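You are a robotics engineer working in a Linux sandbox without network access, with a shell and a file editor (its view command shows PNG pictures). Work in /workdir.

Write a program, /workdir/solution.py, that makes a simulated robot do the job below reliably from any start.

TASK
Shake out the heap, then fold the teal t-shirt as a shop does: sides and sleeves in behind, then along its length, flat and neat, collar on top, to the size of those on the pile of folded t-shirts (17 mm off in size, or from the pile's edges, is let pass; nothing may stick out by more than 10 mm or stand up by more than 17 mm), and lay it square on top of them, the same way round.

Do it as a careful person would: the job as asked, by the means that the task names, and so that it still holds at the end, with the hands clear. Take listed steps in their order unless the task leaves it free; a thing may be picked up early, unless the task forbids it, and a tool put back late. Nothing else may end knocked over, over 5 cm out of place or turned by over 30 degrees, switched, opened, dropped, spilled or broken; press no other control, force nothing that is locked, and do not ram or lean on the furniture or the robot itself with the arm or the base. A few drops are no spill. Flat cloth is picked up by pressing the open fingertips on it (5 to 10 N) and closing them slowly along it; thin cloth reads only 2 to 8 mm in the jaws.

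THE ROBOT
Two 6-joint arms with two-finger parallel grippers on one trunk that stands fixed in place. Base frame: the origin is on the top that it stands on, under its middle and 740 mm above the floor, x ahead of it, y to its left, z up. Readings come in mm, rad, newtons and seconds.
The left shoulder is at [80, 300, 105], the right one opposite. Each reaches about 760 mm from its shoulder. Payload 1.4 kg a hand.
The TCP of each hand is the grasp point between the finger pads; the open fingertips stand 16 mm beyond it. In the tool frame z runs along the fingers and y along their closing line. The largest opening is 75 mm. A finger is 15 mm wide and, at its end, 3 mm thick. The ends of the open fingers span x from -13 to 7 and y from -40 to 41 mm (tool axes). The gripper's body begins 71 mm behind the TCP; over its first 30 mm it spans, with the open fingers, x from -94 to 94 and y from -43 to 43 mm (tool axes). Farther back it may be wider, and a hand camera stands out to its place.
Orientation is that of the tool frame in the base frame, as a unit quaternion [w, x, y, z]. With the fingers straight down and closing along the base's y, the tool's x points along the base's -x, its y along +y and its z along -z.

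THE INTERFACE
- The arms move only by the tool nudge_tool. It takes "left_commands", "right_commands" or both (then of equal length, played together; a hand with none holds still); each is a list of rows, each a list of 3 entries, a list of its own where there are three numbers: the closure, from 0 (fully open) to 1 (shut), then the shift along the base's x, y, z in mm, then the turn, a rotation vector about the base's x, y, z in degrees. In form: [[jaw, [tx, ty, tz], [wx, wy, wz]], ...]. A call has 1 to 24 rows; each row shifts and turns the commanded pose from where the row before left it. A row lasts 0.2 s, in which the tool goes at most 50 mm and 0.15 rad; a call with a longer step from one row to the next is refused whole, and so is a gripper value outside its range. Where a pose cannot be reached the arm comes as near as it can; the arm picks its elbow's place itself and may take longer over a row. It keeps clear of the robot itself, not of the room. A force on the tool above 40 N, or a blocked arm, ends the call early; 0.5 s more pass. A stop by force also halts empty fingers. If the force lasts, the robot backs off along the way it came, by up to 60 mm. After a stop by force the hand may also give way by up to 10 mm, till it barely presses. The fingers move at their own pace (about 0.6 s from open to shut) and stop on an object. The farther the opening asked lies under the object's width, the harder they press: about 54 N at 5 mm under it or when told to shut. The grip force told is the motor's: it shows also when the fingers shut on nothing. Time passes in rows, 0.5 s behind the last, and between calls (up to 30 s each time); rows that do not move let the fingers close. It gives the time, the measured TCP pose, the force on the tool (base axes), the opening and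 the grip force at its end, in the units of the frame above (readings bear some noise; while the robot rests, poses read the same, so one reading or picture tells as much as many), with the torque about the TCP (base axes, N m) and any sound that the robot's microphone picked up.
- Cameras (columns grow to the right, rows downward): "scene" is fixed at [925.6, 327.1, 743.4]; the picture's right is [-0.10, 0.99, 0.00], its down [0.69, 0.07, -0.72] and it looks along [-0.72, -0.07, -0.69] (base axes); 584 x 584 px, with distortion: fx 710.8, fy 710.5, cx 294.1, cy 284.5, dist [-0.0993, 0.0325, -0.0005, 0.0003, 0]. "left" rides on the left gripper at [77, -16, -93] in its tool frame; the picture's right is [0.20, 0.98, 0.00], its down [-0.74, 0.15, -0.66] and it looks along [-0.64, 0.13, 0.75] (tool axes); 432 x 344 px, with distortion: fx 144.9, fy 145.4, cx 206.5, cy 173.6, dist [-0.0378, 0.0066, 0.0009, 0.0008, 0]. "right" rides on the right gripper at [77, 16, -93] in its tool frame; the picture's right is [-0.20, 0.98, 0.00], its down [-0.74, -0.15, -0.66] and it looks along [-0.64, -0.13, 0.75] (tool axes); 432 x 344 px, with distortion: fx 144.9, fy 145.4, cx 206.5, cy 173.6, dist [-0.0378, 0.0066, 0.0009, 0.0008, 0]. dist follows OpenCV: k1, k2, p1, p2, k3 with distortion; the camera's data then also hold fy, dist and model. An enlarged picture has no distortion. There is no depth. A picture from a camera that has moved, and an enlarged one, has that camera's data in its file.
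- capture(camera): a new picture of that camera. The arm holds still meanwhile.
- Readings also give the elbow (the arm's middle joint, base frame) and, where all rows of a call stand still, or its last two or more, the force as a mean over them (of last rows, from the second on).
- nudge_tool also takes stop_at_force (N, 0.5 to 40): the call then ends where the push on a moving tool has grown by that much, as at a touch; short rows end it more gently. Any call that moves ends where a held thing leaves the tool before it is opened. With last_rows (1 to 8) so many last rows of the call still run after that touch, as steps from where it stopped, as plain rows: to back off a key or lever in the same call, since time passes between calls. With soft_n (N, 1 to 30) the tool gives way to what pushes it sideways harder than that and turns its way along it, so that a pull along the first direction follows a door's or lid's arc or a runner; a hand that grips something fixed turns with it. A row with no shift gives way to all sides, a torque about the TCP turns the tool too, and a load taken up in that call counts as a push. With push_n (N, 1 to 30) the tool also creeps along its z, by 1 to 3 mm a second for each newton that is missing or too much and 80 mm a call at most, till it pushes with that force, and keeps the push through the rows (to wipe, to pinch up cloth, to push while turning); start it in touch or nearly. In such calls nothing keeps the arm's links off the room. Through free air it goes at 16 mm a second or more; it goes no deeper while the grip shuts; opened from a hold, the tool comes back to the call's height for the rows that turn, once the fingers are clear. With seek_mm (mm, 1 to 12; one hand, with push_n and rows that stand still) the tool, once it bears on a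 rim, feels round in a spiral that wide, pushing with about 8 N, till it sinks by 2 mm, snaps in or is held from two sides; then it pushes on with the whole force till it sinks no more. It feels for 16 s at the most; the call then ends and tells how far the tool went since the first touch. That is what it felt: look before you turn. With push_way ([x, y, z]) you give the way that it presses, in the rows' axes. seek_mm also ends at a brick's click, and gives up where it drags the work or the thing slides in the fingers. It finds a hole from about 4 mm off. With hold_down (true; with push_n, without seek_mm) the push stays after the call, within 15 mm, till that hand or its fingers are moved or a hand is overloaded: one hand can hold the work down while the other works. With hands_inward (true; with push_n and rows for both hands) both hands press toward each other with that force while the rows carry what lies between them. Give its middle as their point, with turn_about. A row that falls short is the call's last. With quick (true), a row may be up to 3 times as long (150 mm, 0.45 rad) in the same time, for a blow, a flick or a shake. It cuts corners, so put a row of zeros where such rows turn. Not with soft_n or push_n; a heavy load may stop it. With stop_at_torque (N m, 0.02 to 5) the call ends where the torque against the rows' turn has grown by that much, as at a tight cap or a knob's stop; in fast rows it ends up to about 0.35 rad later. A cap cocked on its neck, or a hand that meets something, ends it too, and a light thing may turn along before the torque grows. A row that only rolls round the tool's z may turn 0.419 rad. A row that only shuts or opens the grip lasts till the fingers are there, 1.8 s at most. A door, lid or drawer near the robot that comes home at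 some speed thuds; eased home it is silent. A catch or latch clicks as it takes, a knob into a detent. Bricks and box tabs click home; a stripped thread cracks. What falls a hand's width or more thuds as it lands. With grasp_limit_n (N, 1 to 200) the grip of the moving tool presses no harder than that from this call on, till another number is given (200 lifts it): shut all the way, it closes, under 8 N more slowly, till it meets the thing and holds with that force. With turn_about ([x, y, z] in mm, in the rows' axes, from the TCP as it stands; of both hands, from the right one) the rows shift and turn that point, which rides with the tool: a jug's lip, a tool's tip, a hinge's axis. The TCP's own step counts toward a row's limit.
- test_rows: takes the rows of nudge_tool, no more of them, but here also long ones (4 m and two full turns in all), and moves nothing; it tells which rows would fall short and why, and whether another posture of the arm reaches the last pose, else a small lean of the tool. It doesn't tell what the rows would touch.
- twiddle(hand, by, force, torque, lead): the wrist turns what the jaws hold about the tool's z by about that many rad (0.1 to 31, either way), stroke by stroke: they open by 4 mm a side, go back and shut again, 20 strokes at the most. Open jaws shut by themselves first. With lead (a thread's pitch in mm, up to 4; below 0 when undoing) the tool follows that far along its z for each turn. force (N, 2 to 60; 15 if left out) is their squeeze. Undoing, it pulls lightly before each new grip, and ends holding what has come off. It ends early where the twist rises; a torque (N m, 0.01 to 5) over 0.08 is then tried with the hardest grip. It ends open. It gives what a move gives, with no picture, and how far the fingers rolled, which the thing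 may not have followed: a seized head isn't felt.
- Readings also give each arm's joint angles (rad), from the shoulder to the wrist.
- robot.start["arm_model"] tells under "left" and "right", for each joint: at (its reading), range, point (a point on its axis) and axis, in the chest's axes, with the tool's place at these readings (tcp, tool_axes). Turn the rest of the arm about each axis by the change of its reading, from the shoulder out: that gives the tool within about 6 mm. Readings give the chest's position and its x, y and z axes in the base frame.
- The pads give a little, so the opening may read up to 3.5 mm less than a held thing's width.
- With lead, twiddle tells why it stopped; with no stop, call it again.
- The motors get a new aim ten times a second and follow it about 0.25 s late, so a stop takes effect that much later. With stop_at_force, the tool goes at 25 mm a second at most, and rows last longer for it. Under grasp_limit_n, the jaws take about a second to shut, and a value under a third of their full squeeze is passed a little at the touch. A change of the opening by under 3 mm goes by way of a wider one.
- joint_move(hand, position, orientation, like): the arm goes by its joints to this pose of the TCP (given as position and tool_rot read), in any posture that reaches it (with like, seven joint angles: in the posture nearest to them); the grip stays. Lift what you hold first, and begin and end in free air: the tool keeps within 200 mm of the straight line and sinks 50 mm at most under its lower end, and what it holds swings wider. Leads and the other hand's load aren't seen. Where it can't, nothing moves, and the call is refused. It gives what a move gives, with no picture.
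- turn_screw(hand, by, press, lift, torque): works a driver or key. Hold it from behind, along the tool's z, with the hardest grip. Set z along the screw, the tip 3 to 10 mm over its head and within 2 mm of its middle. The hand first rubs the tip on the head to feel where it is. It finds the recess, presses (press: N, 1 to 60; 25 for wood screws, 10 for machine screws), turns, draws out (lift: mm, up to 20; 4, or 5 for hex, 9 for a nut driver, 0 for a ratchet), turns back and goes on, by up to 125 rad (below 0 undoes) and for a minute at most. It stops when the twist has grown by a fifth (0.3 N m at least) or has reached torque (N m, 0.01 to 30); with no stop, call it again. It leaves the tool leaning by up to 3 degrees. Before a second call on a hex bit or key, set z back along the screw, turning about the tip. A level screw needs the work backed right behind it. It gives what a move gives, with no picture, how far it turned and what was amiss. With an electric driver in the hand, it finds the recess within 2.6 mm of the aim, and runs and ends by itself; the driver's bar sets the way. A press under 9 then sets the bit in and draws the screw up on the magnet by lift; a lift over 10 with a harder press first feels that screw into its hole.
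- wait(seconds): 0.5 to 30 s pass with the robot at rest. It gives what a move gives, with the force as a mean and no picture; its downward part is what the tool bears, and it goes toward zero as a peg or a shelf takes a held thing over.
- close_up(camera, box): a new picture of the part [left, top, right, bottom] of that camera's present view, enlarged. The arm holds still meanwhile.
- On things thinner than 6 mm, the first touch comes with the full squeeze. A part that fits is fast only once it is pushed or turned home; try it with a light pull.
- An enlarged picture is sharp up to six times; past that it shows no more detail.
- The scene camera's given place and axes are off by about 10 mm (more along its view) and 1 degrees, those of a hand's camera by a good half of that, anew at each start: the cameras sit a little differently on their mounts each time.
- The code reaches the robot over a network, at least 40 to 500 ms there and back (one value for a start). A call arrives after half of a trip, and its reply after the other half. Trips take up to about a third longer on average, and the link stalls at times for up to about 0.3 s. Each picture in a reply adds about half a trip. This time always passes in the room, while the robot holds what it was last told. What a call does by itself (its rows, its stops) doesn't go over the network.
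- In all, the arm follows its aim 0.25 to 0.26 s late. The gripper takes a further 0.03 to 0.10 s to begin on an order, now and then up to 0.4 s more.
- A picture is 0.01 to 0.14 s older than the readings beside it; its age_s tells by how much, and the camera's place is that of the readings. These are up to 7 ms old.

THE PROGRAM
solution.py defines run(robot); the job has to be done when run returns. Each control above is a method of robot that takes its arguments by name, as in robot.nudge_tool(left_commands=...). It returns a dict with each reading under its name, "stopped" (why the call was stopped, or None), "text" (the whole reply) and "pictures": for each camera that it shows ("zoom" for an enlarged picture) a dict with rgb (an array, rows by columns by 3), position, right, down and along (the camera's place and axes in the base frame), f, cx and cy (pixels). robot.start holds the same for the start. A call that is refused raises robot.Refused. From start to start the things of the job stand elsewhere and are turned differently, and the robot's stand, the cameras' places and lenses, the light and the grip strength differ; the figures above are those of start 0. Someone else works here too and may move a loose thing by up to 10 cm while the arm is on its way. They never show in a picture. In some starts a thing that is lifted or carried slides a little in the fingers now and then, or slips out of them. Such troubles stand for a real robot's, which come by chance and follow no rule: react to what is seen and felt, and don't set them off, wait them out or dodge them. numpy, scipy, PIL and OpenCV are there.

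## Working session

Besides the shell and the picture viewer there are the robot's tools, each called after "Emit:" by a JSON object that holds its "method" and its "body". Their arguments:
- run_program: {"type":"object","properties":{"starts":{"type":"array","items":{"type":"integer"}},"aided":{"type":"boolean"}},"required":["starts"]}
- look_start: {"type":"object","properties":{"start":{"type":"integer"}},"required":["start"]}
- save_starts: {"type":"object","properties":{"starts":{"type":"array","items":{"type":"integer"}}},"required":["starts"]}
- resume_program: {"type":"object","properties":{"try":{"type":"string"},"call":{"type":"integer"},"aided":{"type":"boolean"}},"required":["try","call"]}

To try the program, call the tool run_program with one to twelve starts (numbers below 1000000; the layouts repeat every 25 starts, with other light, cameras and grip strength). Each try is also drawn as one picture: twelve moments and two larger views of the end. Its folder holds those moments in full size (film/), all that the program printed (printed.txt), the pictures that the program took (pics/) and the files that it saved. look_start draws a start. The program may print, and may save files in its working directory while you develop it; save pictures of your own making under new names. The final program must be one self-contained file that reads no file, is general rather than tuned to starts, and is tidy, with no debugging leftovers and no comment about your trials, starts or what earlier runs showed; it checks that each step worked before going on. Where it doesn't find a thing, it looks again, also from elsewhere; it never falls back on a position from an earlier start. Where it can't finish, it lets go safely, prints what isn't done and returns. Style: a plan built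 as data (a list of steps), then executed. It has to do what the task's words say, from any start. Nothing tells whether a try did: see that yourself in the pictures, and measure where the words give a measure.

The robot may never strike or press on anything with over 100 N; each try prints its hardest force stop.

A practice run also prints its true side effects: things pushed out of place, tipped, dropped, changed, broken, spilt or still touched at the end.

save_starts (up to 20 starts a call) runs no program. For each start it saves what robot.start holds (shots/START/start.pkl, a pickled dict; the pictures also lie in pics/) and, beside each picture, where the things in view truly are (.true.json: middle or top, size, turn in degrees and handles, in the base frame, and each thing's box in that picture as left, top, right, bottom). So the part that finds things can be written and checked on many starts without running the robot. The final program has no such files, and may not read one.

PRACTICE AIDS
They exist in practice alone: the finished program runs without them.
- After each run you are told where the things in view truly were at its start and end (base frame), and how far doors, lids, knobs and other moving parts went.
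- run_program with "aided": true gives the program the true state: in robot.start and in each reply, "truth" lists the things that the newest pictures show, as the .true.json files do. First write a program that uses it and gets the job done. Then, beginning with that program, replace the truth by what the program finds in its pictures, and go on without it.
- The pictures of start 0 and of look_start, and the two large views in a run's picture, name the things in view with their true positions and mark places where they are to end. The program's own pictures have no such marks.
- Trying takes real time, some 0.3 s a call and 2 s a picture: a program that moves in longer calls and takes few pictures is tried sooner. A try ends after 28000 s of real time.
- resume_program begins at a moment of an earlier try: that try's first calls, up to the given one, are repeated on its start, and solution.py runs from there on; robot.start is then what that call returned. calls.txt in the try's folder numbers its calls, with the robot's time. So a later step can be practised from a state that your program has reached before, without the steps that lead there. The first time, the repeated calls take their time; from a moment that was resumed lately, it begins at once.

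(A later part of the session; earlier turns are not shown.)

```bash
cd /workdir/dev; ls -la . src; wc -l src/*.py *.py; cat src/a_model.py
```

```text
.:
total 4996
drwxr-xr-x 4 agent agent    4096 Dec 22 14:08 .
drwxr-xr-x 8 agent agent    4096 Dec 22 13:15 ..
drwxr-xr-x 2 agent agent    4096 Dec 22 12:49 __pycache__
-rw-r--r-- 1 agent agent    6171 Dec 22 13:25 arm.py
-rw-r--r-- 1 agent agent    6437 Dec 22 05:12 bot2.py
-rw-r--r-- 1 agent agent   13194 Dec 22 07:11 bot3.py
-rw-r--r-- 1 agent agent    5728 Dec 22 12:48 bot4.py
-rw-r--r-- 1 agent agent     560 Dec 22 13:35 build.py
-rw-r--r-- 1 agent agent   63704 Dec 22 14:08 built.py
-rw-r--r-- 1 agent agent    1459 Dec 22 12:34 exp_final1.py
-rw-r--r-- 1 agent agent    1589 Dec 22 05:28 fitcol.py
-rw-r--r-- 1 agent agent    1539 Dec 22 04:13 geo.py
-rw-r--r-- 1 agent agent    4199 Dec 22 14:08 hooks.py
-rw-r--r-- 1 agent agent     612 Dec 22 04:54 jerr.py
-rw-r--r-- 1 agent agent    7319 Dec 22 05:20 kin.py
-rw-r--r-- 1 agent agent     187 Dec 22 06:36 lg.sh
-rw-r--r-- 1 agent agent 2563591 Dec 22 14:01 m1.png
-rw-r--r-- 1 agent agent 2331281 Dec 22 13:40 m2.png
-rw-r--r-- 1 agent agent    2314 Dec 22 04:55 manh.py
-rw-r--r-- 1 agent agent    4219 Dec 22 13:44 mock.py
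-rw-r--r-- 1 agent agent     553 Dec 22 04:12 mont.py
-rw-r--r-- 1 agent agent     873 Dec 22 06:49 rect.py
-rw-r--r-- 1 agent agent    1042 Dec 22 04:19 see.py
drwxr-xr-x 2 agent agent    4096 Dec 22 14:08 src
-rw-r--r-- 1 agent agent    1466 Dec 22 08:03 srect.py
-rw-r--r-- 1 agent agent    1496 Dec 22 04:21 survey_search.py
-rw-r--r-- 1 agent agent     750 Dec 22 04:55 t1.py
-rw-r--r-- 1 agent agent     495 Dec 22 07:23 two.sh
-rw-r--r-- 1 agent agent    2302 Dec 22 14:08 x_aided.py
-rw-r--r-- 1 agent agent    2086 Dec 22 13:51 x_final.py
-rw-r--r-- 1 agent agent    1979 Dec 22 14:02 x_probe.py

src:
total 76
drwxr-xr-x 2 agent agent  4096 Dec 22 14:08 .
drwxr-xr-x 4 agent agent  4096 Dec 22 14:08 ..
-rw-r--r-- 1 agent agent 11319 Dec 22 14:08 a_model.py
-rw-r--r-- 1 agent agent  9582 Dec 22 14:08 b_arms.py
-rw-r--r-- 1 agent agent 11474 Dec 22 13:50 c_eyes.py
-rw-r--r-- 1 agent agent  5789 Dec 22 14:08 d_things.py
-rw-r--r-- 1 agent agent   478 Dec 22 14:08 e_shirt.py
-rw-r--r-- 1 agent agent  7292 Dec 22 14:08 f_bench.py
-rw-r--r-- 1 agent agent 11253 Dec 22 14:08 g_job.py
   240 src/a_model.py
   170 src/b_arms.py
   221 src/c_eyes.py
   111 src/d_things.py
    11 src/e_shirt.py
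   131 src/f_bench.py
   174 src/g_job.py
   128 arm.py
   105 bot2.py
   206 bot3.py
    85 bot4.py
     7 build.py
  1156 built.py
    18 exp_final1.py
    28 fitcol.py
    29 geo.py
    54 hooks.py
    13 jerr.py
   131 kin.py
    37 manh.py
    53 mock.py
    12 mont.py
    13 rect.py
    17 see.py
    16 srect.py
    24 survey_search.py
    12 t1.py
    28 x_aided.py
    24 x_final.py
    25 x_probe.py
  3279 total
import itertools
import math

import cv2
import numpy as np
from scipy.ndimage import map_coordinates
from scipy.spatial.transform import Rotation

HANDS = ('left', 'right')
UP = np.array([0.0, 0.0, 1.0])


class Trouble(Exception):
    """A step went wrong. The hands let go, and the plan goes on from what the cameras show."""


def heading(angle):
    """Level unit vector at an angle in degrees."""
    return np.array([math.cos(math.radians(angle)), math.sin(math.radians(angle)), 0.0])


def bearing(v):
    return math.degrees(math.atan2(v[1], v[0]))


def wrap(angle, turn=360):
    return (angle + turn / 2) % turn - turn / 2


def level(point, z=0.0):
    return np.array([point[0], point[1], z], float)


def turned(axis, angle):
    return Rotation.from_rotvec(axis * angle, degrees=True).as_matrix()


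class Frame:
    """A place and a direction on the table. Called with (ahead, left, up), it gives a point of the base frame."""

    def __init__(self, origin, angle):
        self.origin, self.angle = level(origin), angle
        self.ahead, self.left = heading(angle), heading(angle + 90)

    def __call__(self, ahead, left=0.0, up=0.0):
        return self.origin + self.ahead * ahead + self.left * left + UP * up

    def place(self, points):
        return self.origin[:2] + np.asarray(points) @ np.array([self.ahead[:2], self.left[:2]])

    def local(self, points):
        return (np.asarray(points)[..., :2] - self.origin[:2]) @ np.array([self.ahead[:2], self.left[:2]]).T


# ------------------------------------------------------------------ the arms' geometry (mm, rad)

BASE = {'left': np.array([60.0, 300.0, 105.0]), 'right': np.array([60.0, -300.0, 105.0])}
MIRROR = {'left': -1, 'right': 1}
UPPER_ARM, FOREARM, WRIST, ELBOW_OFFSET = 264.0, 252.25, 74.0, 0.2403
TCP = np.array([44.5, 0.0, 166.0])      # from the wrist's hub, in tool axes
TIP = np.array([-1.0, 0.0, 16.0])       # middle between the fingertips, from the TCP
LOW = np.array([-2.58, -0.75, 0.45, -1.536, -1.535, -2.059])
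HIGH = np.array([2.58, 2.059, 3.054, 1.536, 1.535, 2.059])
HAND_BALLS = np.array(                  # x, y, z from the TCP and radius: body, camera and open fingers
    [[-45, 0, -150, 36], [-45, 0, -110, 36], [-72, 0, -84, 30], [-15, 0, -80, 28], [-25, 0, -42, 22], [0, 0, -5, 20],
     [15, 6, -112, 14], [48, 11, -108, 14], [80, 16, -103, 22]]
    + [[x, side * y, z, radius] for side in (-1, 1)
       for x, y, z, radius in ([-68, 52, -76, 28], [-15, 54, -76, 28], [-25, 48, -42, 22], [-6, 40, -8, 15])], float)
RADII = np.r_[55, 55, 55, 66, 30, 30, 30, 30, 30, 40, 50, 42, 44, HAND_BALLS[:, 3]]
BASE_RADIUS, POST_RADIUS = 62, 35       # of an arm's base and of the post at the origin
ROOM = 30                               # kept between the robot's parts


def attitude(yaw, tilt=0.0):
    """Tool axes for pinching up a ridge that runs along yaw, with the fingers tilted toward it."""
    return Rotation.from_euler('ZY', [yaw, -tilt], degrees=True).as_matrix() @ np.diag([-1.0, 1.0, -1.0])


def ridge_of(axes):
    return bearing(np.cross(axes[:, 1], UP))


def chain(hand, q):
    """TCP, tool axes and the centres of the balls that cover the arm, for joints of any leading shape."""
    a, b, c, d, e, f = np.moveaxis(np.asarray(q, float)[..., None], -2, 0)
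    out = np.concatenate([np.cos(a), np.sin(a), 0 * a], -1)
    side = np.concatenate([-np.sin(a), np.cos(a), 0 * a], -1)

    def way(angle):
        return out * np.sin(angle) + UP * np.cos(angle)

    def between(start, end, shares):
        return start[..., None, :] + (end - start)[..., None, :] * shares[:, None]

    shoulder = BASE[hand] + 20 * out
    elbow = shoulder + UPPER_ARM * way(b)
    wrist = elbow + FOREARM * way(b + c - ELBOW_OFFSET)
    x, z = way(b + c + d + math.pi / 2), way(b + c + d)
    hub = wrist + WRIST * z
    motors = np.stack([wrist + 12 * z, hub, hub - 62 * x], -2)
    y, z = side * np.cos(e) + z * np.sin(e), z * np.cos(e) - side * np.sin(e)
    x, y = x * np.cos(f) + y * np.sin(f), y * np.cos(f) - x * np.sin(f)
    axes = np.stack([x, y, z], -1)
    tcp = hub + axes @ TCP
    balls = [between(shoulder, elbow, np.arange(2, 6) / 5), between(elbow, wrist, np.arange(1, 7) / 6), motors,
             tcp[..., None, :] + (HAND_BALLS[:, :3] * [1, MIRROR[hand], 1]) @ np.swapaxes(axes, -1, -2)]
    return tcp, axes, np.concatenate(balls, -2)


def fingertips(hand, q):
    tcp, axes, _ = chain(hand, q)
    return tcp + axes @ TIP


def gaps(first, second):
    """For each ball of one arm, the room to the other arm."""
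    distance = np.linalg.norm(first[..., :, None, :] - second[..., None, :, :], axis=-1)
    return (distance - RADII[:, None] - RADII).min(-1)


def own_gaps(hand, balls):
    """For each ball of the hand, the room to its own upper arm and base and to the post."""
    hand_balls = balls[..., 10:, :]
    upper_arm = (np.linalg.norm(hand_balls[..., None, :] - balls[..., None, :4, :], axis=-1) - RADII[:4]).min(-1)
    from_base = hand_balls - BASE[hand]
    base = np.hypot(np.linalg.norm(from_base[..., :2], axis=-1), np.maximum(0, from_base[..., 2])) - BASE_RADIUS
    post = np.linalg.norm(hand_balls[..., :2], axis=-1) - POST_RADIUS
    return np.minimum.reduce([upper_arm, base, post]) - RADII[10:]


def firmness(yaw, lean, tilt, swing):
    """Weights on turns about a ridge along yaw, about the closing line and about the vertical."""
    return np.array([lean * heading(yaw), tilt * heading(yaw + 90), swing * UP])


def settle(joints, goals, inertia):
    """Joints that best meet the goals, from the given ones on, and the cost that is left.

    A goal is (fingertip point, tool axes, firmness). Hands without a goal stay and are kept clear of."""
    moved = [hand for hand in HANDS if hand in goals]
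    before = np.concatenate([joints[hand] for hand in moved])
    parked = {hand: chain(hand, joints[hand])[2] for hand in joints if hand not in goals}
    low, high = np.tile(LOW, len(moved)) + 0.1, np.tile(HIGH, len(moved)) - 0.1

    def misfit(x):
        parts, balls = [inertia * (x - before), 400 * (x - np.clip(x, low, high))], dict(parked)
        for i, hand in enumerate(moved):
            point, wanted, weights = goals[hand]
            tcp, axes, balls[hand] = chain(hand, x[:, 6 * i:6 * i + 6])
            turn = Rotation.from_matrix(axes @ wanted.T).as_rotvec()
            underside = (balls[hand][..., 2] - RADII)[:, RADII > 25]
            parts += [2 * (tcp + axes @ TIP - point), turn @ weights.T,
                      0.5 * np.maximum(0, min(point[2], 45) + 15 - underside), np.maximum(0, ROOM - own_gaps(hand, balls[hand]))]
        if len(balls) == 2:
            parts.append(np.maximum(0, ROOM - gaps(balls['left'], balls['right'])))
        return np.concatenate(parts, 1)

    x, unit = before.copy(), np.eye(len(before))
    for _ in range(40):
        errors = misfit(np.vstack([x, x + 1e-5 * unit]))
        slope = (errors[1:] - errors[0]).T / 1e-5
        steps = [-np.linalg.solve(slope.T @ slope + damping * unit, slope.T @ errors[0])
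                 for damping in (1, 30, 1e3, 3e4, 1e6)]
        trials = x + np.array([step * 0.4 / max(np.abs(step).max(), 0.4) for step in steps] + [0 * x])
        costs = (misfit(trials) ** 2).sum(1)
        x = trials[costs.argmin()]
        if costs[-1] - costs.min() < 0.002 + 0.001 * costs.min():
            break
    return dict(joints, **{hand: x[6 * i:6 * i + 6] for i, hand in enumerate(moved)}), costs.min()


def stance(joints, grips, swing):
    """Joints with level fingertips over each grip (point, ridge yaw, tilt), and their cost."""
    joints, goals = dict(joints), {}
    for hand, (point, yaw, tilt) in grips.items():
        toward = point - BASE[hand]
        far = np.clip((np.hypot(*toward[:2]) - 200) / 450, 0, 1)
        roll = math.radians(np.clip(wrap(bearing(toward) - yaw), -105, 105))
        joints[hand] = np.array([math.radians(bearing(toward)), 1.2 * far, 2.2 - 1.5 * far, 0.9 - 0.4 * far, 0, roll])
        goals[hand] = (point + 20 * UP, attitude(yaw, tilt), firmness(yaw, 200, 8, swing))
    joints, cost = settle(joints, goals, 0.1)
    return shifted(joints, {hand: goals[hand][0] for hand in goals}), cost


def shifted(joints, points):
    """The same attitudes with the fingertips at other points, the closing lines level."""
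    goals = {}
    for hand, point in points.items():
        axes = chain(hand, joints[hand])[1]
        yaw = ridge_of(axes)
        tilt = math.degrees(math.atan2(axes[:, 2] @ heading(yaw), -axes[2, 2]))
        goals[hand] = (point, attitude(yaw, tilt), firmness(yaw, 200, 30, 60))
    return settle(joints, goals, 1)[0]


def route(joints, ways, step, leans=None, turn=0.0):
    """Joints that take the fingertips through the ways' points, in steps of that length, and their mean cost.

    Two hands turn with the line between them, one hand by `turn` degrees. At each point the fingers lean
    by `leans` degrees to the left of that line (from the right hand to the left one), if they can."""
    hands = list(ways)
    points = {hand: np.array([fingertips(hand, joints[hand]), *ways[hand]]) for hand in hands}
    start = {hand: chain(hand, joints[hand])[1] for hand in hands}
    legs = np.max([np.linalg.norm(np.diff(points[hand], axis=0), axis=1) for hand in hands], 0)
    marks = np.r_[0, np.cumsum(legs + 1e-6)]
    stops = np.linspace(0, marks[-1], math.ceil(marks[-1] / step) + 1)
    track = {hand: np.stack([np.interp(stops, marks, column) for column in points[hand].T], 1) for hand in hands}
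    if len(hands) == 2:
        across = track['left'] - track['right']
        line = np.degrees(np.unwrap(np.arctan2(across[:, 1], across[:, 0])))
    else:
        line = ridge_of(start[hands[0]]) + turn * stops / stops[-1]
    lean = {}
    for hand in hands:
        fingers = start[hand][:, 2]
        now = math.degrees(math.atan2(fingers @ heading(line[0] + 90), -fingers[2]))
        lean[hand] = np.interp(stops, marks, np.r_[now, leans or np.zeros(len(legs))]) - now
    stages, total = [], 0.0
    for i in range(1, len(stops)):
        goals = {hand: (track[hand][i], turned(heading(line[i]), lean[hand][i]) @ turned(UP, line[i] - line[0]) @ start[hand],
                        firmness(line[i], 8, 20, 20)) for hand in hands}
        joints, cost = settle(joints, goals, 4)
        stages.append({hand: joints[hand] for hand in hands})
        total += cost
    return stages, total / len(stages)


def best_stance(joints, grips, ways, leans=None, swing=30):
    """Of the ways to stand over the grips (point, ridge yaw), the one that best suits what follows, and its cost."""
    options = {}
    for hand, (point, yaw) in grips.items():
        tried = [(stance({}, {hand: (point, yaw + flip, tilt)}, swing)[1], yaw + flip, tilt)
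                 for flip in (0, 180) for tilt in (-15, 5, 35)]
        options[hand] = [(point, yaw, tilt) for cost, yaw, tilt in tried if cost < min(tried)[0] + 90]
    found = []
    for choice in itertools.product(*options.values()):
        posture, cost = stance(joints, dict(zip(grips, choice)), swing)
        if all(max(np.abs(posture[hand] - other[hand]).max() for hand in grips) > 0.15 for other, _ in found):
            found.append((posture, cost + route(posture, ways, 90, leans)[1]))
    return min(found, key=lambda option: option[1])
```

```bash
cd /workdir/dev; cat src/b_arms.py src/c_eyes.py
```

```text
# ------------------------------------------------------------------ moving the arms

STIFFNESS = np.array([80, 80, 80, 10, 10, 10.0])                 # N m per rad
FRICTION = np.array([0.006, 0.015, 0.017, 0.021, 0.010, 0.016])  # rad by which a joint trails its command
SAG = np.array([0, -0.002, 0.005, 0, 0, 0])
SHUT, HALF_OPEN, WIDE_OPEN = 1.0, 0.5, 0.0
EMPTY = 0.7                                                      # mm that shut fingers read with no cloth in them


def lookout(hand, yaw):
    """High, folded posture in which the hand's camera looks down on the table."""
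    return np.array([yaw, -0.24, 1.12, 1.44, -0.2 * MIRROR[hand], 1.95 * MIRROR[hand]])


def pressing(hand, q, force):
    """What the soft joints must be told beyond q for the fingertips to press straight down with that force."""
    heights = fingertips(hand, np.vstack([q, q + 1e-5 * np.eye(6)]))[:, 2]
    return -force * (heights[1:] - heights[0]) / 1e-2 / STIFFNESS


class Arms:
    """Both arms, driven by their joints through the rows of nudge_tool."""

    def __init__(self, robot):
        self.robot, self.reply = robot, robot.start
        self.offset = {hand: np.zeros(6) for hand in HANDS}      # true joints less read joints
        self.joints = {hand: self.measured(hand) for hand in HANDS}
        self.command = dict(self.joints)
        self.trend = {hand: np.zeros(6) for hand in HANDS}       # the way in which each joint last moved
        self.jaw = dict.fromkeys(HANDS, WIDE_OPEN)

    def measured(self, hand):
        a, sign = self.reply[hand + '_joint angles'], MIRROR[hand]
        return np.array([sign * a[0], a[1], a[3], a[4], sign * (a[5] - math.pi / 2), sign * a[6]]) + self.offset[hand]

    def tip(self, hand):
        return fingertips(hand, self.joints[hand])

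    def opening(self, hand):
        return self.reply[hand + '_opening']

    def holds(self, hand):
        return self.jaw[hand] == SHUT and self.opening(hand) > EMPTY

    def anchor(self):
        """Make the commanded poses known, since rows only tell changes."""
        for hand in HANDS:
            q, sign = np.clip(self.command[hand], LOW + 0.03, HIGH - 0.03), MIRROR[hand]
            tcp, axes, _ = chain(hand, q)
            like = [sign * q[0], q[1], 0.0, q[2], q[3], sign * q[4] + math.pi / 2, sign * q[5]]
            try:
                self.reply = self.robot.joint_move(
                    hand=hand, position=tcp.tolist(), like=[float(angle) for angle in like],
                    orientation=np.roll(Rotation.from_matrix(axes).as_quat(), 1).tolist())
                self.command[hand] = q
            except self.robot.Refused:
                continue

    def play(self, stages, jaw=None, force=0.0, quick=False):
        """Go through the stages ({hand: joints}). Jaw and downward force are one value, or one for each stage."""
        hands, rows = list(stages[0]), []
        was = {hand: self.measured(hand) for hand in hands}
        last = {hand: self.command[hand] for hand in hands}
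        for stage, closure, push in zip(stages, np.broadcast_to(jaw, len(stages)), np.broadcast_to(force, len(stages))):
            aim = {}
            for hand, q in stage.items():
                if q is not self.joints[hand]:
                    self.trend[hand] = np.clip(self.trend[hand] + (q - was[hand]) / 0.006, -1, 1)
                self.joints[hand] = was[hand] = q
                self.jaw[hand] = self.jaw[hand] if closure is None else float(closure)
                aim[hand] = np.clip(q - self.offset[hand] + FRICTION * self.trend[hand] - SAG + pressing(hand, q, push),
                                    LOW + 0.01, HIGH - 0.01)
            rows += self.split(last, aim, 3 if quick else 1)
            last = aim
        for first in range(0, len(rows), 24):
            self.send(rows[first:first + 24], quick)

    def split(self, last, aim, pace):
        """Rows ({hand: (joints, row)}) from one command to the next, none too long."""
        for count in itertools.count(1):
            steps, longest = {}, 0.0
            for hand in aim:
                q = np.linspace(last[hand], aim[hand], count + 1)
                tcp, axes, _ = chain(hand, q)
                shifts = np.diff(tcp, axis=0)
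                turns = Rotation.from_matrix(axes[1:] @ np.swapaxes(axes[:-1], 1, 2)).as_rotvec()
                longest = max(longest, np.linalg.norm(shifts, axis=1).max() / 49, np.linalg.norm(turns, axis=1).max() / 0.147)
                steps[hand] = [(at, [self.jaw[hand], shift.tolist(), np.degrees(turn).tolist()])
                               for at, shift, turn in zip(q[1:], shifts, turns)]
            if longest <= pace:
                return [{hand: steps[hand][i] for hand in aim} for i in range(count)]

    def send(self, rows, quick):
        commands = {hand + '_commands': [row[hand][1] for row in rows] for hand in rows[0]}
        try:
            self.reply = self.robot.nudge_tool(**commands, quick=quick)
        except self.robot.Refused as refusal:
            self.joints = {hand: self.measured(hand) for hand in HANDS}
            raise Trouble(f'a move was refused: {refusal}') from None
        self.command.update({hand: rows[-1][hand][0] for hand in rows[0]})
        trace_move(self, rows)  #dev
        if self.reply['stopped'] or any(words in self.reply['text'] for words in ('out of reach', 'commanded pose is now')):
            for hand in rows[0]:
                self.joints[hand] = self.measured(hand)
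                self.command[hand] = self.joints[hand] - self.offset[hand]
            raise Trouble(self.reply['stopped'] or 'an arm fell short')

    def grip(self, hands, jaw):
        self.play([{hand: self.joints[hand] for hand in hands}], jaw)

    def carry(self, ways, step=20, leans=None, turn=0.0, quick=False):
        """Take the fingertips through the ways' points, `step` mm to a row."""
        self.play(route(self.joints, ways, step, leans, turn)[0], quick=quick)

    def travel(self, goals, jaw=None):
        """Take empty hands to other postures: directly or folded up, at once or in turn, whichever is clear."""
        def folded(q):
            return np.array([q[0], -0.2, 1.25, 1.35, 0.0, q[5]])

        options, count = {}, 15
        for hand in HANDS:
            start, end = self.joints[hand], goals.get(hand)
            vias = [[], [folded(end)], [folded(start)], [folded(start), folded(end)]] if hand in goals else [[]]
            options[hand] = []
            for via in vias:
                corners = np.array([start, *via, goals.get(hand, start)])
                marks = np.r_[0, np.cumsum(np.abs(np.diff(corners, axis=0)).max(1) + 1e-6)]
                path = np.stack([np.interp(np.linspace(0, marks[-1], count), marks, column) for column in corners.T], 1)
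                balls = chain(hand, path)[2]
                clear = (balls[..., 2] - RADII).min(1)
                risk = max(0, min(clear[0], clear[-1], 130) - 5 - clear.min()) + max(0, 20 - own_gaps(hand, balls).min())
                options[hand].append((path, balls, marks[-1], 0.2 * risk))
        along, wait, done = np.arange(count), np.zeros(count, int), np.full(count, count - 1)
        timings = [(along, along), (np.r_[along, done], np.r_[wait, along]), (np.r_[wait, along], np.r_[along, done])]
        ranked = []
        for left, right, (i, j) in itertools.product(options['left'], options['right'], timings):
            room = gaps(left[1][i], right[1][j]).min(1)
            length = max(left[2], right[2]) if len(i) == count else left[2] + right[2]
            ranked.append((length + left[3] + right[3] + 0.2 * max(0, min(40, room[0], room[-1]) - room.min()),
                           {'left': left[0][i], 'right': right[0][j]}))
        paths = min(ranked, key=lambda option: option[0])[1]
        self.play([{hand: paths[hand][i] for hand in goals} for i in range(1, len(paths['left']))], jaw)

    def press(self, posture, points, force):
        """From just above, set the fingertips on the points and press, without pushing sideways."""
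        stages = []
        for height in (20, 12, 6, 1, -2):
            lowest = {hand: point + UP * (height + 7 * abs(chain(hand, posture[hand])[1][2, 0])) for hand, point in points.items()}
            posture = shifted(posture, lowest)
            stages.append({hand: posture[hand] for hand in points})
        self.play(stages + stages[-1:] * 2, force=np.array([0, 0, 0, 0, 0.2, 0.6, 1]) * force)

    def shut(self, hands, force, rows):
        """Close the pressing fingers slowly along the cloth."""
        self.play([{hand: self.joints[hand] for hand in hands}] * rows,
                  np.linspace(self.jaw[hands[0]], SHUT, rows + 1)[1:], force * np.linspace(1.05, 0.8, rows))
        self.play([{hand: self.joints[hand] for hand in hands}], SHUT, force * 0.8)

    def release(self, hands, wipes=None, jaw=HALF_OPEN):
        """Open, stroke the pinched ridge flat by the wipes, if any, and rise."""
        self.grip(hands, jaw)
        start = {hand: (self.tip(hand), chain(hand, self.joints[hand])[1]) for hand in hands}
        strokes = [(share, 0) for share in (0.25, 0.5, 0.75, 1)] if wipes else []
        joints, stages = self.joints, []
        for share, rise in strokes + [(1, 20), (1, 45), (1, 80)]:
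            goals = {hand: (tip + UP * rise + (share * wipes[hand] if wipes else 0), axes, 8 * np.eye(3))
                     for hand, (tip, axes) in start.items()}
            joints = settle(joints, goals, 2)[0]
            stages.append({hand: joints[hand] for hand in hands})
        self.play(stages)
# ------------------------------------------------------------------ seeing

CELL = 2.0                              # mm to a cell of the table's map; its columns run along x, its rows along y
MAP_CORNER = np.array([-100.0, -700.0])
MAP = MAP_CORNER + CELL * np.stack(np.meshgrid(np.arange(480), np.arange(700)), -1)
FINGER_APEX = np.array([5.5, 0.0, 16.0])                 # the point of the shut fingers, as their camera sees it
SPREADS = np.r_[np.radians([0.8, 0.8, 0.8, 2, 2, 2]), [3.5] * 3, [0.01] * 3]   # of joint offsets and camera mounts


def to_cells(points):
    return (np.asarray(points)[..., :2] - MAP_CORNER) / CELL


def filled(outline):
    cells = np.round(to_cells(outline) * 16).astype(np.int32)
    return cv2.fillPoly(np.zeros(MAP.shape[:2], np.uint8), [cells], 1, shift=4) > 0


def grown(mask, by):
    """The mask, grown by so many mm, or shrunk if that is below zero."""
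    return depth_in(~mask) <= by if by > 0 else depth_in(mask) > -by


def depth_in(mask):
    """How many mm each cell lies inside the mask."""
    return cv2.distanceTransform(mask.astype(np.uint8), cv2.DIST_L2, 5) * CELL


def agreed(shown, seen):
    """The cells that show something in every view that sees them."""
    return (shown | ~seen).all(0) & seen.any(0)


def outline_of(mask):
    """Outline of the mask's largest piece, in mm."""
    pieces = cv2.findContours(mask.astype(np.uint8), cv2.RETR_EXTERNAL, cv2.CHAIN_APPROX_NONE)[0]
    return MAP_CORNER + CELL * max(pieces, key=cv2.contourArea)[:, 0]


class View:
    """A picture of a hand's camera, with the joints as they read and the camera's place on the tool."""

    def __init__(self, hand, picture, joints, opening):
        self.hand, self.rgb, self.joints, self.opening = hand, picture['rgb'], joints, opening
        self.lens = np.array([[picture['f'], 0, picture['cx']], [0, picture.get('fy', picture['f']), picture['cy']], [0, 0, 1]])
        self.distortion = np.array(picture.get('dist', np.zeros(5)), float)
        tcp, axes, _ = chain(hand, joints)
        self.mount = axes.T @ (np.array(picture['position']) - tcp)
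        self.aim = axes.T @ np.array([picture['right'], picture['down'], picture['along']]).T
        self.position, self.axes = self.pose(np.zeros(12))
        self.balls = []                 # of the arms, where they may hide the table

    def pose(self, errors):
        """The camera's place and axes, given the joints' offsets and the errors of its mount."""
        tcp, axes, _ = chain(self.hand, self.joints + errors[:6])
        return tcp + axes @ (self.mount + errors[6:9]), axes @ self.aim @ Rotation.from_rotvec(errors[9:]).as_matrix()

    def rays(self, pixels):
        flat = cv2.undistortPoints(np.array(pixels, float).reshape(-1, 1, 2), self.lens, self.distortion)[:, 0]
        rays = np.c_[flat, np.ones(len(flat))]
        return rays / np.linalg.norm(rays, axis=1, keepdims=True)

    def hidden(self, x, y):
        """Whether the gripper hides these directions."""
        return (y > -0.17) & (np.abs(x) < self.opening / 190 + np.minimum(0.66, 0.19 + 0.74 * y))

    def pixels(self, points):
        """Where points show in the picture, and whether they do."""
        local = (points - self.position) @ self.axes
        x, y = (np.clip(local[..., i] / np.maximum(local[..., 2], 1e-3), -2, 2) for i in (0, 1))
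        k1, k2, p1, p2, _ = self.distortion
        square = x * x + y * y
        scale = 1 + k1 * square + k2 * square ** 2
        bent = np.stack([x * scale + 2 * p1 * x * y + p2 * (square + 2 * x * x),
                         y * scale + 2 * p2 * x * y + p1 * (square + 2 * y * y)], -1)
        pixels = bent * np.diag(self.lens)[:2] + self.lens[:2, 2]
        inside = (pixels > 1).all(-1) & (pixels < np.array(self.rgb.shape[1::-1]) - 2).all(-1)
        return pixels.astype(np.float32), inside & ~self.hidden(x, y)

    def from_above(self, height):
        """The logarithm of the picture, laid on the map at that height, and the cells that it shows."""
        pixels, seen = self.pixels(np.dstack([MAP, np.full(MAP.shape[:2], float(height))]))
        rays = np.dstack([MAP, np.full(MAP.shape[:2], float(height))])[seen] - self.position
        rays /= np.linalg.norm(rays, axis=1, keepdims=True)
        clear = np.ones(len(rays), bool)
        for centre, radius in self.balls:
            toward = centre - self.position
            clear &= rays @ toward < math.sqrt(max(0, toward @ toward - radius ** 2))
        seen[seen] = clear
        rgb = cv2.remap(self.rgb.astype(np.float32), pixels, None, cv2.INTER_LINEAR)
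        return np.log(cv2.GaussianBlur(rgb, (0, 0), 0.7) + 8), seen


def matching_rays(views):
    """Rays (view, other view, ray, other ray) to the features that two views share."""
    sift, features, found = cv2.SIFT_create(contrastThreshold=0.012), [], []
    for view in views:
        points, marks = sift.detectAndCompute(cv2.cvtColor(view.rgb, cv2.COLOR_RGB2GRAY), None)
        rays = view.rays([point.pt for point in points])
        free = ~view.hidden(rays[:, 0] / rays[:, 2], rays[:, 1] / rays[:, 2])
        features.append((rays[free], marks[free]))
    for i, j in itertools.combinations(range(len(views)), 2):
        for best, second in cv2.BFMatcher().knnMatch(features[i][1], features[j][1], k=2):
            first, other = features[i][0][best.queryIdx], features[j][0][best.trainIdx]
            if best.distance < 0.8 * second.distance and np.linalg.norm(first - other) > 0.04:
                found.append((i, j, first, other))
    return [np.array(column) for column in zip(*found)]


def apex_ray(views):
    """Ray to the point of the shut fingers: the dark wedge that stays in place through all the views."""
    view = views[0]
    tcp, axes, _ = chain(view.hand, view.joints)
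    column, row = np.round(view.pixels(tcp + axes @ FINGER_APEX)[0]).astype(int)
    brightest = np.max([each.rgb.mean(2) for each in views], 0).astype(np.float32)
    down, across = np.mgrid[-8:17, -12:13]
    wedge = np.clip(np.maximum(np.abs(across) - 1.8 - 0.33 * down, -down) + 0.5, 0, 1).astype(np.float32)
    scores = cv2.matchTemplate(brightest[row - 22:row + 31, column - 26:column + 27], wedge, cv2.TM_CCOEFF_NORMED)
    peak = cv2.minMaxLoc(cv2.resize(scores, None, fx=5, fy=5, interpolation=cv2.INTER_CUBIC))[3]
    return view.rays([(np.array(peak) - 2) / 5 + [column - 14, row - 14]])[0]


def calibrated(views):
    """For each hand, the errors of its joints and its camera's mount with which the views agree best."""
    first, second, rays, other_rays = matching_rays(views)
    shut = {hand: [view for view in views if view.hand == hand and view.opening < 5] for hand in HANDS}
    apex = {hand: apex_ray(shut[hand]) for hand in HANDS}

    def misfit(x):
        errors = dict(zip(HANDS, x[:24].reshape(2, 12) * SPREADS))
        places, axes = (np.array(part) for part in zip(*(view.pose(errors[view.hand]) for view in views)))
        axes = axes @ Rotation.from_rotvec(x[24:].reshape(-1, 3) * 0.003).as_matrix()
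        base = places[second] - places[first]
        base /= np.linalg.norm(base, axis=1, keepdims=True) + 1
        a, b = np.einsum('nij,nj->ni', axes[first], rays), np.einsum('nij,nj->ni', axes[second], other_rays)
        across, other_across = np.cross(base, a), np.cross(base, b)
        parts = [(across * b).sum(1) / np.sqrt((across ** 2 + other_across ** 2).sum(1) + 1e-3)]
        for hand in HANDS:
            view, error = shut[hand][0], errors[hand]
            ray = view.aim @ Rotation.from_rotvec(error[9:]).apply(apex[hand])
            parts.append(np.cross(ray, FINGER_APEX - view.mount - error[6:9]))
        return np.concatenate(parts)

    x = np.zeros(24 + 3 * len(views))
    unit = np.eye(len(x))
    for tolerance in np.repeat([0.05, 0.02, 0.008, 0.004, 0.002], 3):
        errors = misfit(x)
        slope = np.stack([(misfit(x + 1e-3 * step) - errors) / 1e-3 for step in unit], 1)
        weights = (tolerance / (tolerance ** 2 + errors ** 2)) ** 2
        weights[-6:] = 1
        x -= np.linalg.solve(slope.T @ (slope * weights[:, None]) + unit, slope.T @ (weights * errors) + x)
    trace('calibration', len(rays), (np.abs(errors) < 0.003).sum(), np.round(x[:24], 1), np.abs(x[24:]).max().round(1))  #dev
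    return dict(zip(HANDS, x[:24].reshape(2, 12) * SPREADS))


def wood_of(views):
    """Logarithm of the table top's colour: the commonest warm one within reach."""
    samples = []
    for view in views:
        tone, seen = view.from_above(0)
        tone = tone[seen & (np.linalg.norm(MAP - [400, 0], axis=-1) < 300)]
        samples.append(tone[tone[:, 0] > tone[:, 1] + 0.12])
    return np.median(np.concatenate(samples), 0)


class Eyes:
    """The cameras on the hands."""

    def __init__(self, arms):
        self.arms, self.robot = arms, arms.robot
        self.errors = {hand: np.zeros(12) for hand in HANDS}
        self.wood = {}

    def view(self, hand, picture):
        arms = self.arms
        view = View(hand, picture, arms.measured(hand) - arms.offset[hand], arms.opening(hand))
        view.position, view.axes = view.pose(self.errors[hand])
        for arm in HANDS:
            balls = list(zip(chain(arm, arms.measured(arm))[2], RADII))
            view.balls += [(BASE[arm] - 40 * UP, 70)] + (balls[:10] if arm == hand else balls)
        return view

    def look(self, hand):
        return self.view(hand, self.robot.capture(camera=hand)['pictures'][hand])

    def look_closely(self, view, points):
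        """An enlarged picture of the part of a view that holds the points."""
        pixels, size = view.pixels(points)[0], np.array(view.rgb.shape[1::-1])
        low = np.clip(pixels.min(0), 0, size - 40)
        high = np.clip(pixels.max(0), low + 39, size)
        reply = self.robot.close_up(camera=view.hand, box=[int(edge) for edge in (*low, *high)])
        return self.view(view.hand, reply['pictures']['zoom'])

    def colours(self, views, height):
        """For each view and cell at that height, how much redder, yellower and lighter than the wood; NaN if unseen."""
        maps = []
        for view in views:
            tone, seen = view.from_above(height)
            red, green, blue = np.moveaxis(np.where(seen[..., None], tone - self.wood[view.hand], np.nan), -1, 0)
            maps.append([red - green, green - blue, green])
        return np.moveaxis(np.array(maps), 1, 0)

    def calibrate(self):
        """Look around from several postures and work out how the joints and the cameras are off. Gives the views."""
        arms = self.arms
        views = [self.look(hand) for hand in HANDS]
        arms.anchor()
        for yaws in ((-0.65, -0.25), (-0.2, 0.2), (0.25, 0.65)):
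            arms.travel({hand: lookout(hand, yaw) for hand, yaw in zip(HANDS, yaws)}, SHUT)
            views += [self.look(hand) for hand in HANDS]
        working = {hand: (np.array([330.0, -130.0 * MIRROR[hand], 150.0]), 25 * MIRROR[hand], 10) for hand in HANDS}
        arms.travel(stance(arms.joints, working, 30)[0])
        views += [self.look(hand) for hand in HANDS]
        self.errors = calibrated(views)
        for view in views:
            view.position, view.axes = view.pose(self.errors[view.hand])
        for hand in HANDS:
            arms.offset[hand] = self.errors[hand][:6]
            arms.joints[hand] = arms.joints[hand] + arms.offset[hand]
            self.wood[hand] = wood_of([view for view in views if view.hand == hand])
        return views[2:8]
```

```bash
cd /workdir/dev; cat src/d_things.py src/e_shirt.py src/f_bench.py
```

```text
# ------------------------------------------------------------------ the things on the table

def signed_depth(mask):
    """How many mm each cell lies inside the mask's edge; below zero outside it."""
    return np.where(mask, depth_in(mask) - CELL / 2, CELL / 2 - depth_in(~mask))


def sample(field, points):
    """A map's values at points of any leading shape."""
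    cells = np.moveaxis(to_cells(points), -1, 0)
    return map_coordinates(field.astype(np.float32), cells[::-1].reshape(2, -1), order=1, mode='nearest').reshape(cells.shape[1:])


def free_top(eyes, views):
    """The part of the table that is bare, or has only the shirt on it."""
    red, yellow, _ = eyes.colours(views, 0)
    bare = ((np.abs(red) < 0.12) & (np.abs(yellow) < 0.14)) | ((red < -0.5) & (yellow > -0.5))
    top = grown(grown(2 * bare.sum(0) > np.isfinite(red).sum(0), 24), -36)
    return grown(filled(outline_of(top)), 12)


def box_of(mask, angle):
    """Middle, length and width of the mask along about that direction, from its straight sides."""
    points = outline_of(mask)
    for _ in range(3):
        frame = Frame(points.mean(0), angle)
        along, across = frame.local(points).T
        middle = np.abs(along - (along.min() + along.max()) / 2) < 0.36 * np.ptp(along)
        sides = [middle & (sign * across > 0) for sign in (1, -1)]
        angle += math.degrees(np.mean([np.polyfit(along[side], across[side], 1)[0] for side in sides]))
    left, right = (np.median(across[side]) for side in sides)
    back, front = np.percentile(along, [4, 99.5])
    return Frame(frame((back + front) / 2, (left + right) / 2), angle), front - back + CELL, left - right + CELL


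class Pile:
    """The folded shirts: the height of the top one's edge, its size, and a frame in its middle that points to the collar."""

    def __init__(self, eyes, views, height=None):
        def warmth(z):
            red, yellow, _ = eyes.colours(views, z)
            return red + yellow

        def agreement(z):
            shown = warmth(z) / half
            both = near & (np.isfinite(shown).sum(0) > 1)
            return (agreed(shown > 1, np.isfinite(shown)) & both).sum() / (1 + ((shown > 1).any(0) & both).sum())

        warm = warmth(height or 30)
        core = grown(2 * (warm > 0.22).sum(0) > np.isfinite(warm).sum(0), -24)
        if core.sum() * CELL ** 2 < 6000:
            raise Trouble('the pile is not in sight')
        core = filled(outline_of(core))
        near = grown(core, 70)
        half = np.array([np.nanmedian(np.r_[each[core], 0.5]) for each in warm])[:, None, None] / 2
        self.height = height or max(range(20, 56, 4), key=agreement)
        warm = warmth(self.height)
        self.mask = filled(outline_of(agreed(warm > half, np.isfinite(warm)) & near))
        _, (first, second), angle = cv2.minAreaRect(outline_of(self.mask).astype(np.float32))
        angle += 90 * (second > first)
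        frame, length, width = box_of(self.mask, angle)
        ends = frame.local(MAP[self.mask])
        ends = ends[np.abs(ends[:, 0]) > length / 2 - 14, 0]
        self.frame, self.length, self.width = box_of(self.mask, frame.angle + 180 * (np.sign(ends).sum() > 0))


class Cloth:
    """The teal shirt as the views show it from above."""

    def __init__(self, eyes, views, height):
        red, yellow, light = eyes.colours(views, height)
        seen = np.isfinite(red)
        teal = agreed((red < -0.36) & (yellow > -0.5), seen) & grown(agreed((red < -0.5) & (yellow > -0.5), seen), 6)
        if grown(teal, -6).sum() * CELL ** 2 < 4000:
            raise Trouble('the shirt is not in sight')
        whole = outline_of(grown(grown(teal, -4), 24))
        hull = grown(filled(cv2.convexHull(whole.astype(np.float32))[:, 0]), -24)
        sunny = (yellow > 0.3) & (red < 0.02)
        printed = agreed((red < -0.2) | sunny, seen) & hull
        self.outline = outline_of(grown(grown(teal | printed, -3), 3) & grown(hull, 12))
        self.mask = filled(self.outline)
        self.depth = signed_depth(self.mask)
        self.area, self.middle = self.mask.sum() * CELL ** 2, MAP[self.mask].mean(0)
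        self.whole = not (grown(self.mask, 8) & ~seen.any(0)).any()
        sun = sunny.any(0) & self.mask
        self.sun = MAP[sun].mean(0) if sun.sum() * CELL ** 2 > 400 else None

    def hold_near(self, point, yaw, margin=9):
        """The place nearest to the point where both half-open fingertips stand on the cloth, for a ridge along yaw."""
        spots = MAP[self.depth > 0]
        room = np.min([sample(self.depth, spots + Frame((0, 0), yaw)(along, across)[:2])
                       for along in (-7, 7) for across in (-19, 19)], 0)
        return level(spots[(np.linalg.norm(spots - point[:2], axis=1) + 8 * np.maximum(0, margin - room)).argmin()], 2)

    def ends(self):
        """The two points of the outline that lie farthest apart."""
        hull = cv2.convexHull(self.outline.astype(np.float32))[:, 0].astype(float)
        return max(itertools.combinations(hull, 2), key=lambda pair: np.linalg.norm(pair[0] - pair[1]))

    def fitted(self, frame, points):
        """The frame, moved so that its points lie on the outline, and how far inside it each of them then lies."""
        def misfit(x):
            return sample(self.depth, Frame(x[:2], x[2] / 4).place(points))

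        x = np.array([*frame.origin[:2], 4 * frame.angle])
        for tolerance in np.repeat([25, 10, 4], 4):
            errors = misfit(x)
            slope = np.stack([(misfit(x + step) - misfit(x - step)) / 4 for step in 2 * np.eye(3)], 1)
            weights = 1 / (1 + (errors / tolerance) ** 2)
            x -= np.linalg.solve(slope.T @ (slope * weights[:, None]) + 0.05 * np.eye(3), slope.T @ (weights * errors))
        return Frame(x[:2], x[2] / 4), misfit(x)
# ------------------------------------------------------------------ the shirt's cut (mm ahead of the hem's middle, and to its left)

LENGTH, HALF_WIDTH = 430, 151


def mirrored(points):
    return np.array([(ahead, side * left) for side in (1, -1) for ahead, left in points], float)


BODY_MARKS = mirrored([(0, left) for left in (20, 55, 90, 125)] + [(ahead, HALF_WIDTH) for ahead in (40, 80, 120, 160)]
                      + [(413, 15), (420, 40), (422, 80), (410, 105)])
# ------------------------------------------------------------------ handling cloth

NEAREST, FARTHEST = 200, 590            # from its base, where a hand works well on the table


def straining(hand, points, farthest=FARTHEST):
    """A cost for working at these points: small within easy reach, large beyond it."""
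    reach = np.linalg.norm(np.asarray(points)[..., :2] - BASE[hand][:2], axis=-1)
    return np.maximum(0, reach - farthest) ** 2 + 0.5 * np.maximum(0, NEAREST - reach) ** 2 + 0.002 * (reach - 400) ** 2


def abreast(poses):
    """Ways for both hands through poses (x, y, z, bearing from the right hand to the left one, span)."""
    poses = np.array(poses, float)
    across = np.array([heading(angle) * span / 2 for angle, span in poses[:, 3:]])
    return {'left': poses[:, :3] + across, 'right': poses[:, :3] - across}


def pose_of(points):
    across = points['left'] - points['right']
    return np.array([*(points['left'] + points['right']) / 2, 90 + wrap(bearing(across) - 90), np.linalg.norm(across[:2])])


class Bench:
    """The table as last seen, and the ways in which the hands pick cloth up from it and lay it down."""

    def __init__(self, robot):
        self.arms = Arms(robot)
        self.eyes = Eyes(self.arms)
        self.top = self.pile = self.cloth = None

    def overlook(self, place):
        """Views from high up on both sides of a place."""
        yaws = {hand: math.radians(bearing(level(place) - BASE[hand])) - 0.5 * MIRROR[hand] for hand in HANDS}
        self.arms.travel({hand: lookout(hand, np.clip(yaws[hand], -0.65, 0.65)) for hand in HANDS}, SHUT)
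        return [self.eyes.look(hand) for hand in HANDS]

    def enlarged(self, views, mask, height):
        outline = outline_of(grown(mask, 35))
        return [self.eyes.look_closely(view, np.c_[outline, np.full(len(outline), height)]) for view in views]

    def find_cloth(self, place, height=4):
        """Look at the shirt, first where it should be, and from other places until all of it is seen."""
        views = []
        for spot in (place, (400, 350), (400, -350), (400, 0)):
            views += self.overlook(spot)
            try:
                cloth = Cloth(self.eyes, views, height)
            except Trouble:
                continue
            if cloth.whole:
                views = self.enlarged(views if len(views) == 2 else self.overlook(cloth.middle), cloth.mask, height)
                self.cloth = Cloth(self.eyes, views, height)
                record(self, views, height)  #dev
                return self.cloth
        raise Trouble('the shirt is not in sight')

    def find_pile(self):
        views = self.overlook(self.pile.frame.origin)
        rough = Pile(self.eyes, views, self.pile.height)
        self.pile = Pile(self.eyes, self.enlarged(views, rough.mask, rough.height), rough.height)
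        return self.pile

    def place_for(self, angles, outline, points):
        """The frame in which the outline lies on the free table and each (hand, ahead, left, farthest) is in reach.

        Gives it with its cost. The angles that it may have come with costs of their own."""
        room = signed_depth(self.top & ~grown(self.pile.mask, 15))
        origins = MAP[::5, ::5][room[::5, ::5] > 0]
        edge = np.concatenate([np.linspace(a, b, 4, endpoint=False) for a, b in zip(outline, np.roll(outline, -1, 0))])
        best = []
        for angle, cost in angles.items():
            turn = Frame((0, 0), angle)
            cost += 0.3 * (np.maximum(0, 10 - sample(room, origins[:, None] + turn.place(edge))) ** 2).sum(1)
            cost += sum(straining(hand, origins + turn(ahead, left)[:2], farthest) for hand, ahead, left, farthest in points)
            best.append((Frame(origins[cost.argmin()], angle), cost.min()))
        frame, cost = min(best, key=lambda option: option[1])
        trace('  place', _f(frame.origin[:2]), round(frame.angle), 'cost', round(cost)); mark(frame.place(outline), (255, 255, 0), True)  #dev
        return frame, cost

    def pinch(self, grips, ways, leans=None, jaw=HALF_OPEN, force=6, rows=5, least=EMPTY, swing=30):
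        """Pinch up the cloth at the grips ({hand: (point, ridge yaw)}), in a stance that suits the ways to come."""
        arms, hands = self.arms, list(grips)
        idle = {hand: lookout(hand, -0.6 * MIRROR[hand]) for hand in HANDS if hand not in grips}
        posture, cost = best_stance(dict(arms.joints, **idle), grips, ways, leans, swing)
        trace('  stance', round(cost), describe(posture, hands)); mark([grip[0] for grip in grips.values()])  #dev
        points = {hand: grips[hand][0] for hand in hands}
        middle = np.mean(list(points.values()), 0)
        apart = {hand: 25 * (point - middle) / (np.linalg.norm(point - middle) + 1) for hand, point in points.items()}
        arms.travel(shifted(posture, {hand: points[hand] + apart[hand] + 130 * UP for hand in hands}), jaw)
        self.check_unmoved(points)
        above = [shifted(posture, {hand: points[hand] + UP * height for hand in hands}) for height in (75, 45, 32)]
        arms.play([{hand: stage[hand] for hand in hands} for stage in above])
        for extra in (0, 4):
            arms.press(dict(posture, **arms.joints), {hand: points[hand] for hand in hands}, force + extra)
            arms.shut(hands, force + extra, rows)
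            hands = [hand for hand in hands if arms.opening(hand) < least]
            if not hands:
                return
            arms.play([{hand: above[-1][hand] for hand in hands}] * 2, jaw)
        raise Trouble('the fingers caught too little cloth')

    def check_unmoved(self, points):
        red = self.eyes.colours([self.eyes.look(hand) for hand in points], 4)[0]
        near = np.min([np.linalg.norm(MAP - point[:2], axis=-1) for point in points.values()], 0) < 110
        expected = red[:, near & (self.cloth.depth > 12)]
        if (np.abs(expected) < 0.1).sum() > 0.15 * np.isfinite(expected).sum() + 30:
            raise Trouble('the shirt has moved')

    def put_down(self):
        """Lower whatever the hands still hold onto the free table, and let go."""
        arms = self.arms
        holding = [hand for hand in HANDS if arms.holds(hand)]
        low = [hand for hand in HANDS if hand not in holding and arms.tip(hand)[2] < 100]
        if low:
            arms.release(low, jaw=min(HALF_OPEN, *(arms.jaw[hand] for hand in low)))
        if len(holding) == 1:
            arms.travel({hand: lookout(hand, -0.6 * MIRROR[hand]) for hand in HANDS if hand not in holding})
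        if holding:
            middle = np.mean([arms.tip(hand) for hand in holding], 0)
            room = signed_depth(self.top & ~self.pile.mask)
            spots = MAP[room > min(170, room.max() - 10)]
            shift = level(spots[np.linalg.norm(spots - middle[:2], axis=1).argmin()] - middle[:2]) * (middle[2] > 100)
            arms.carry({hand: [arms.tip(hand) + shift, level(arms.tip(hand) + shift, min(50, middle[2]))] for hand in holding}, 30)
            arms.release(holding)

    def carry(self, ways, **manner):
        """Move what the hands hold, and see that they still hold it."""
        self.arms.carry(ways, **manner)
        if not all(self.arms.holds(hand) for hand in ways):
            raise Trouble('the cloth slipped out')
```

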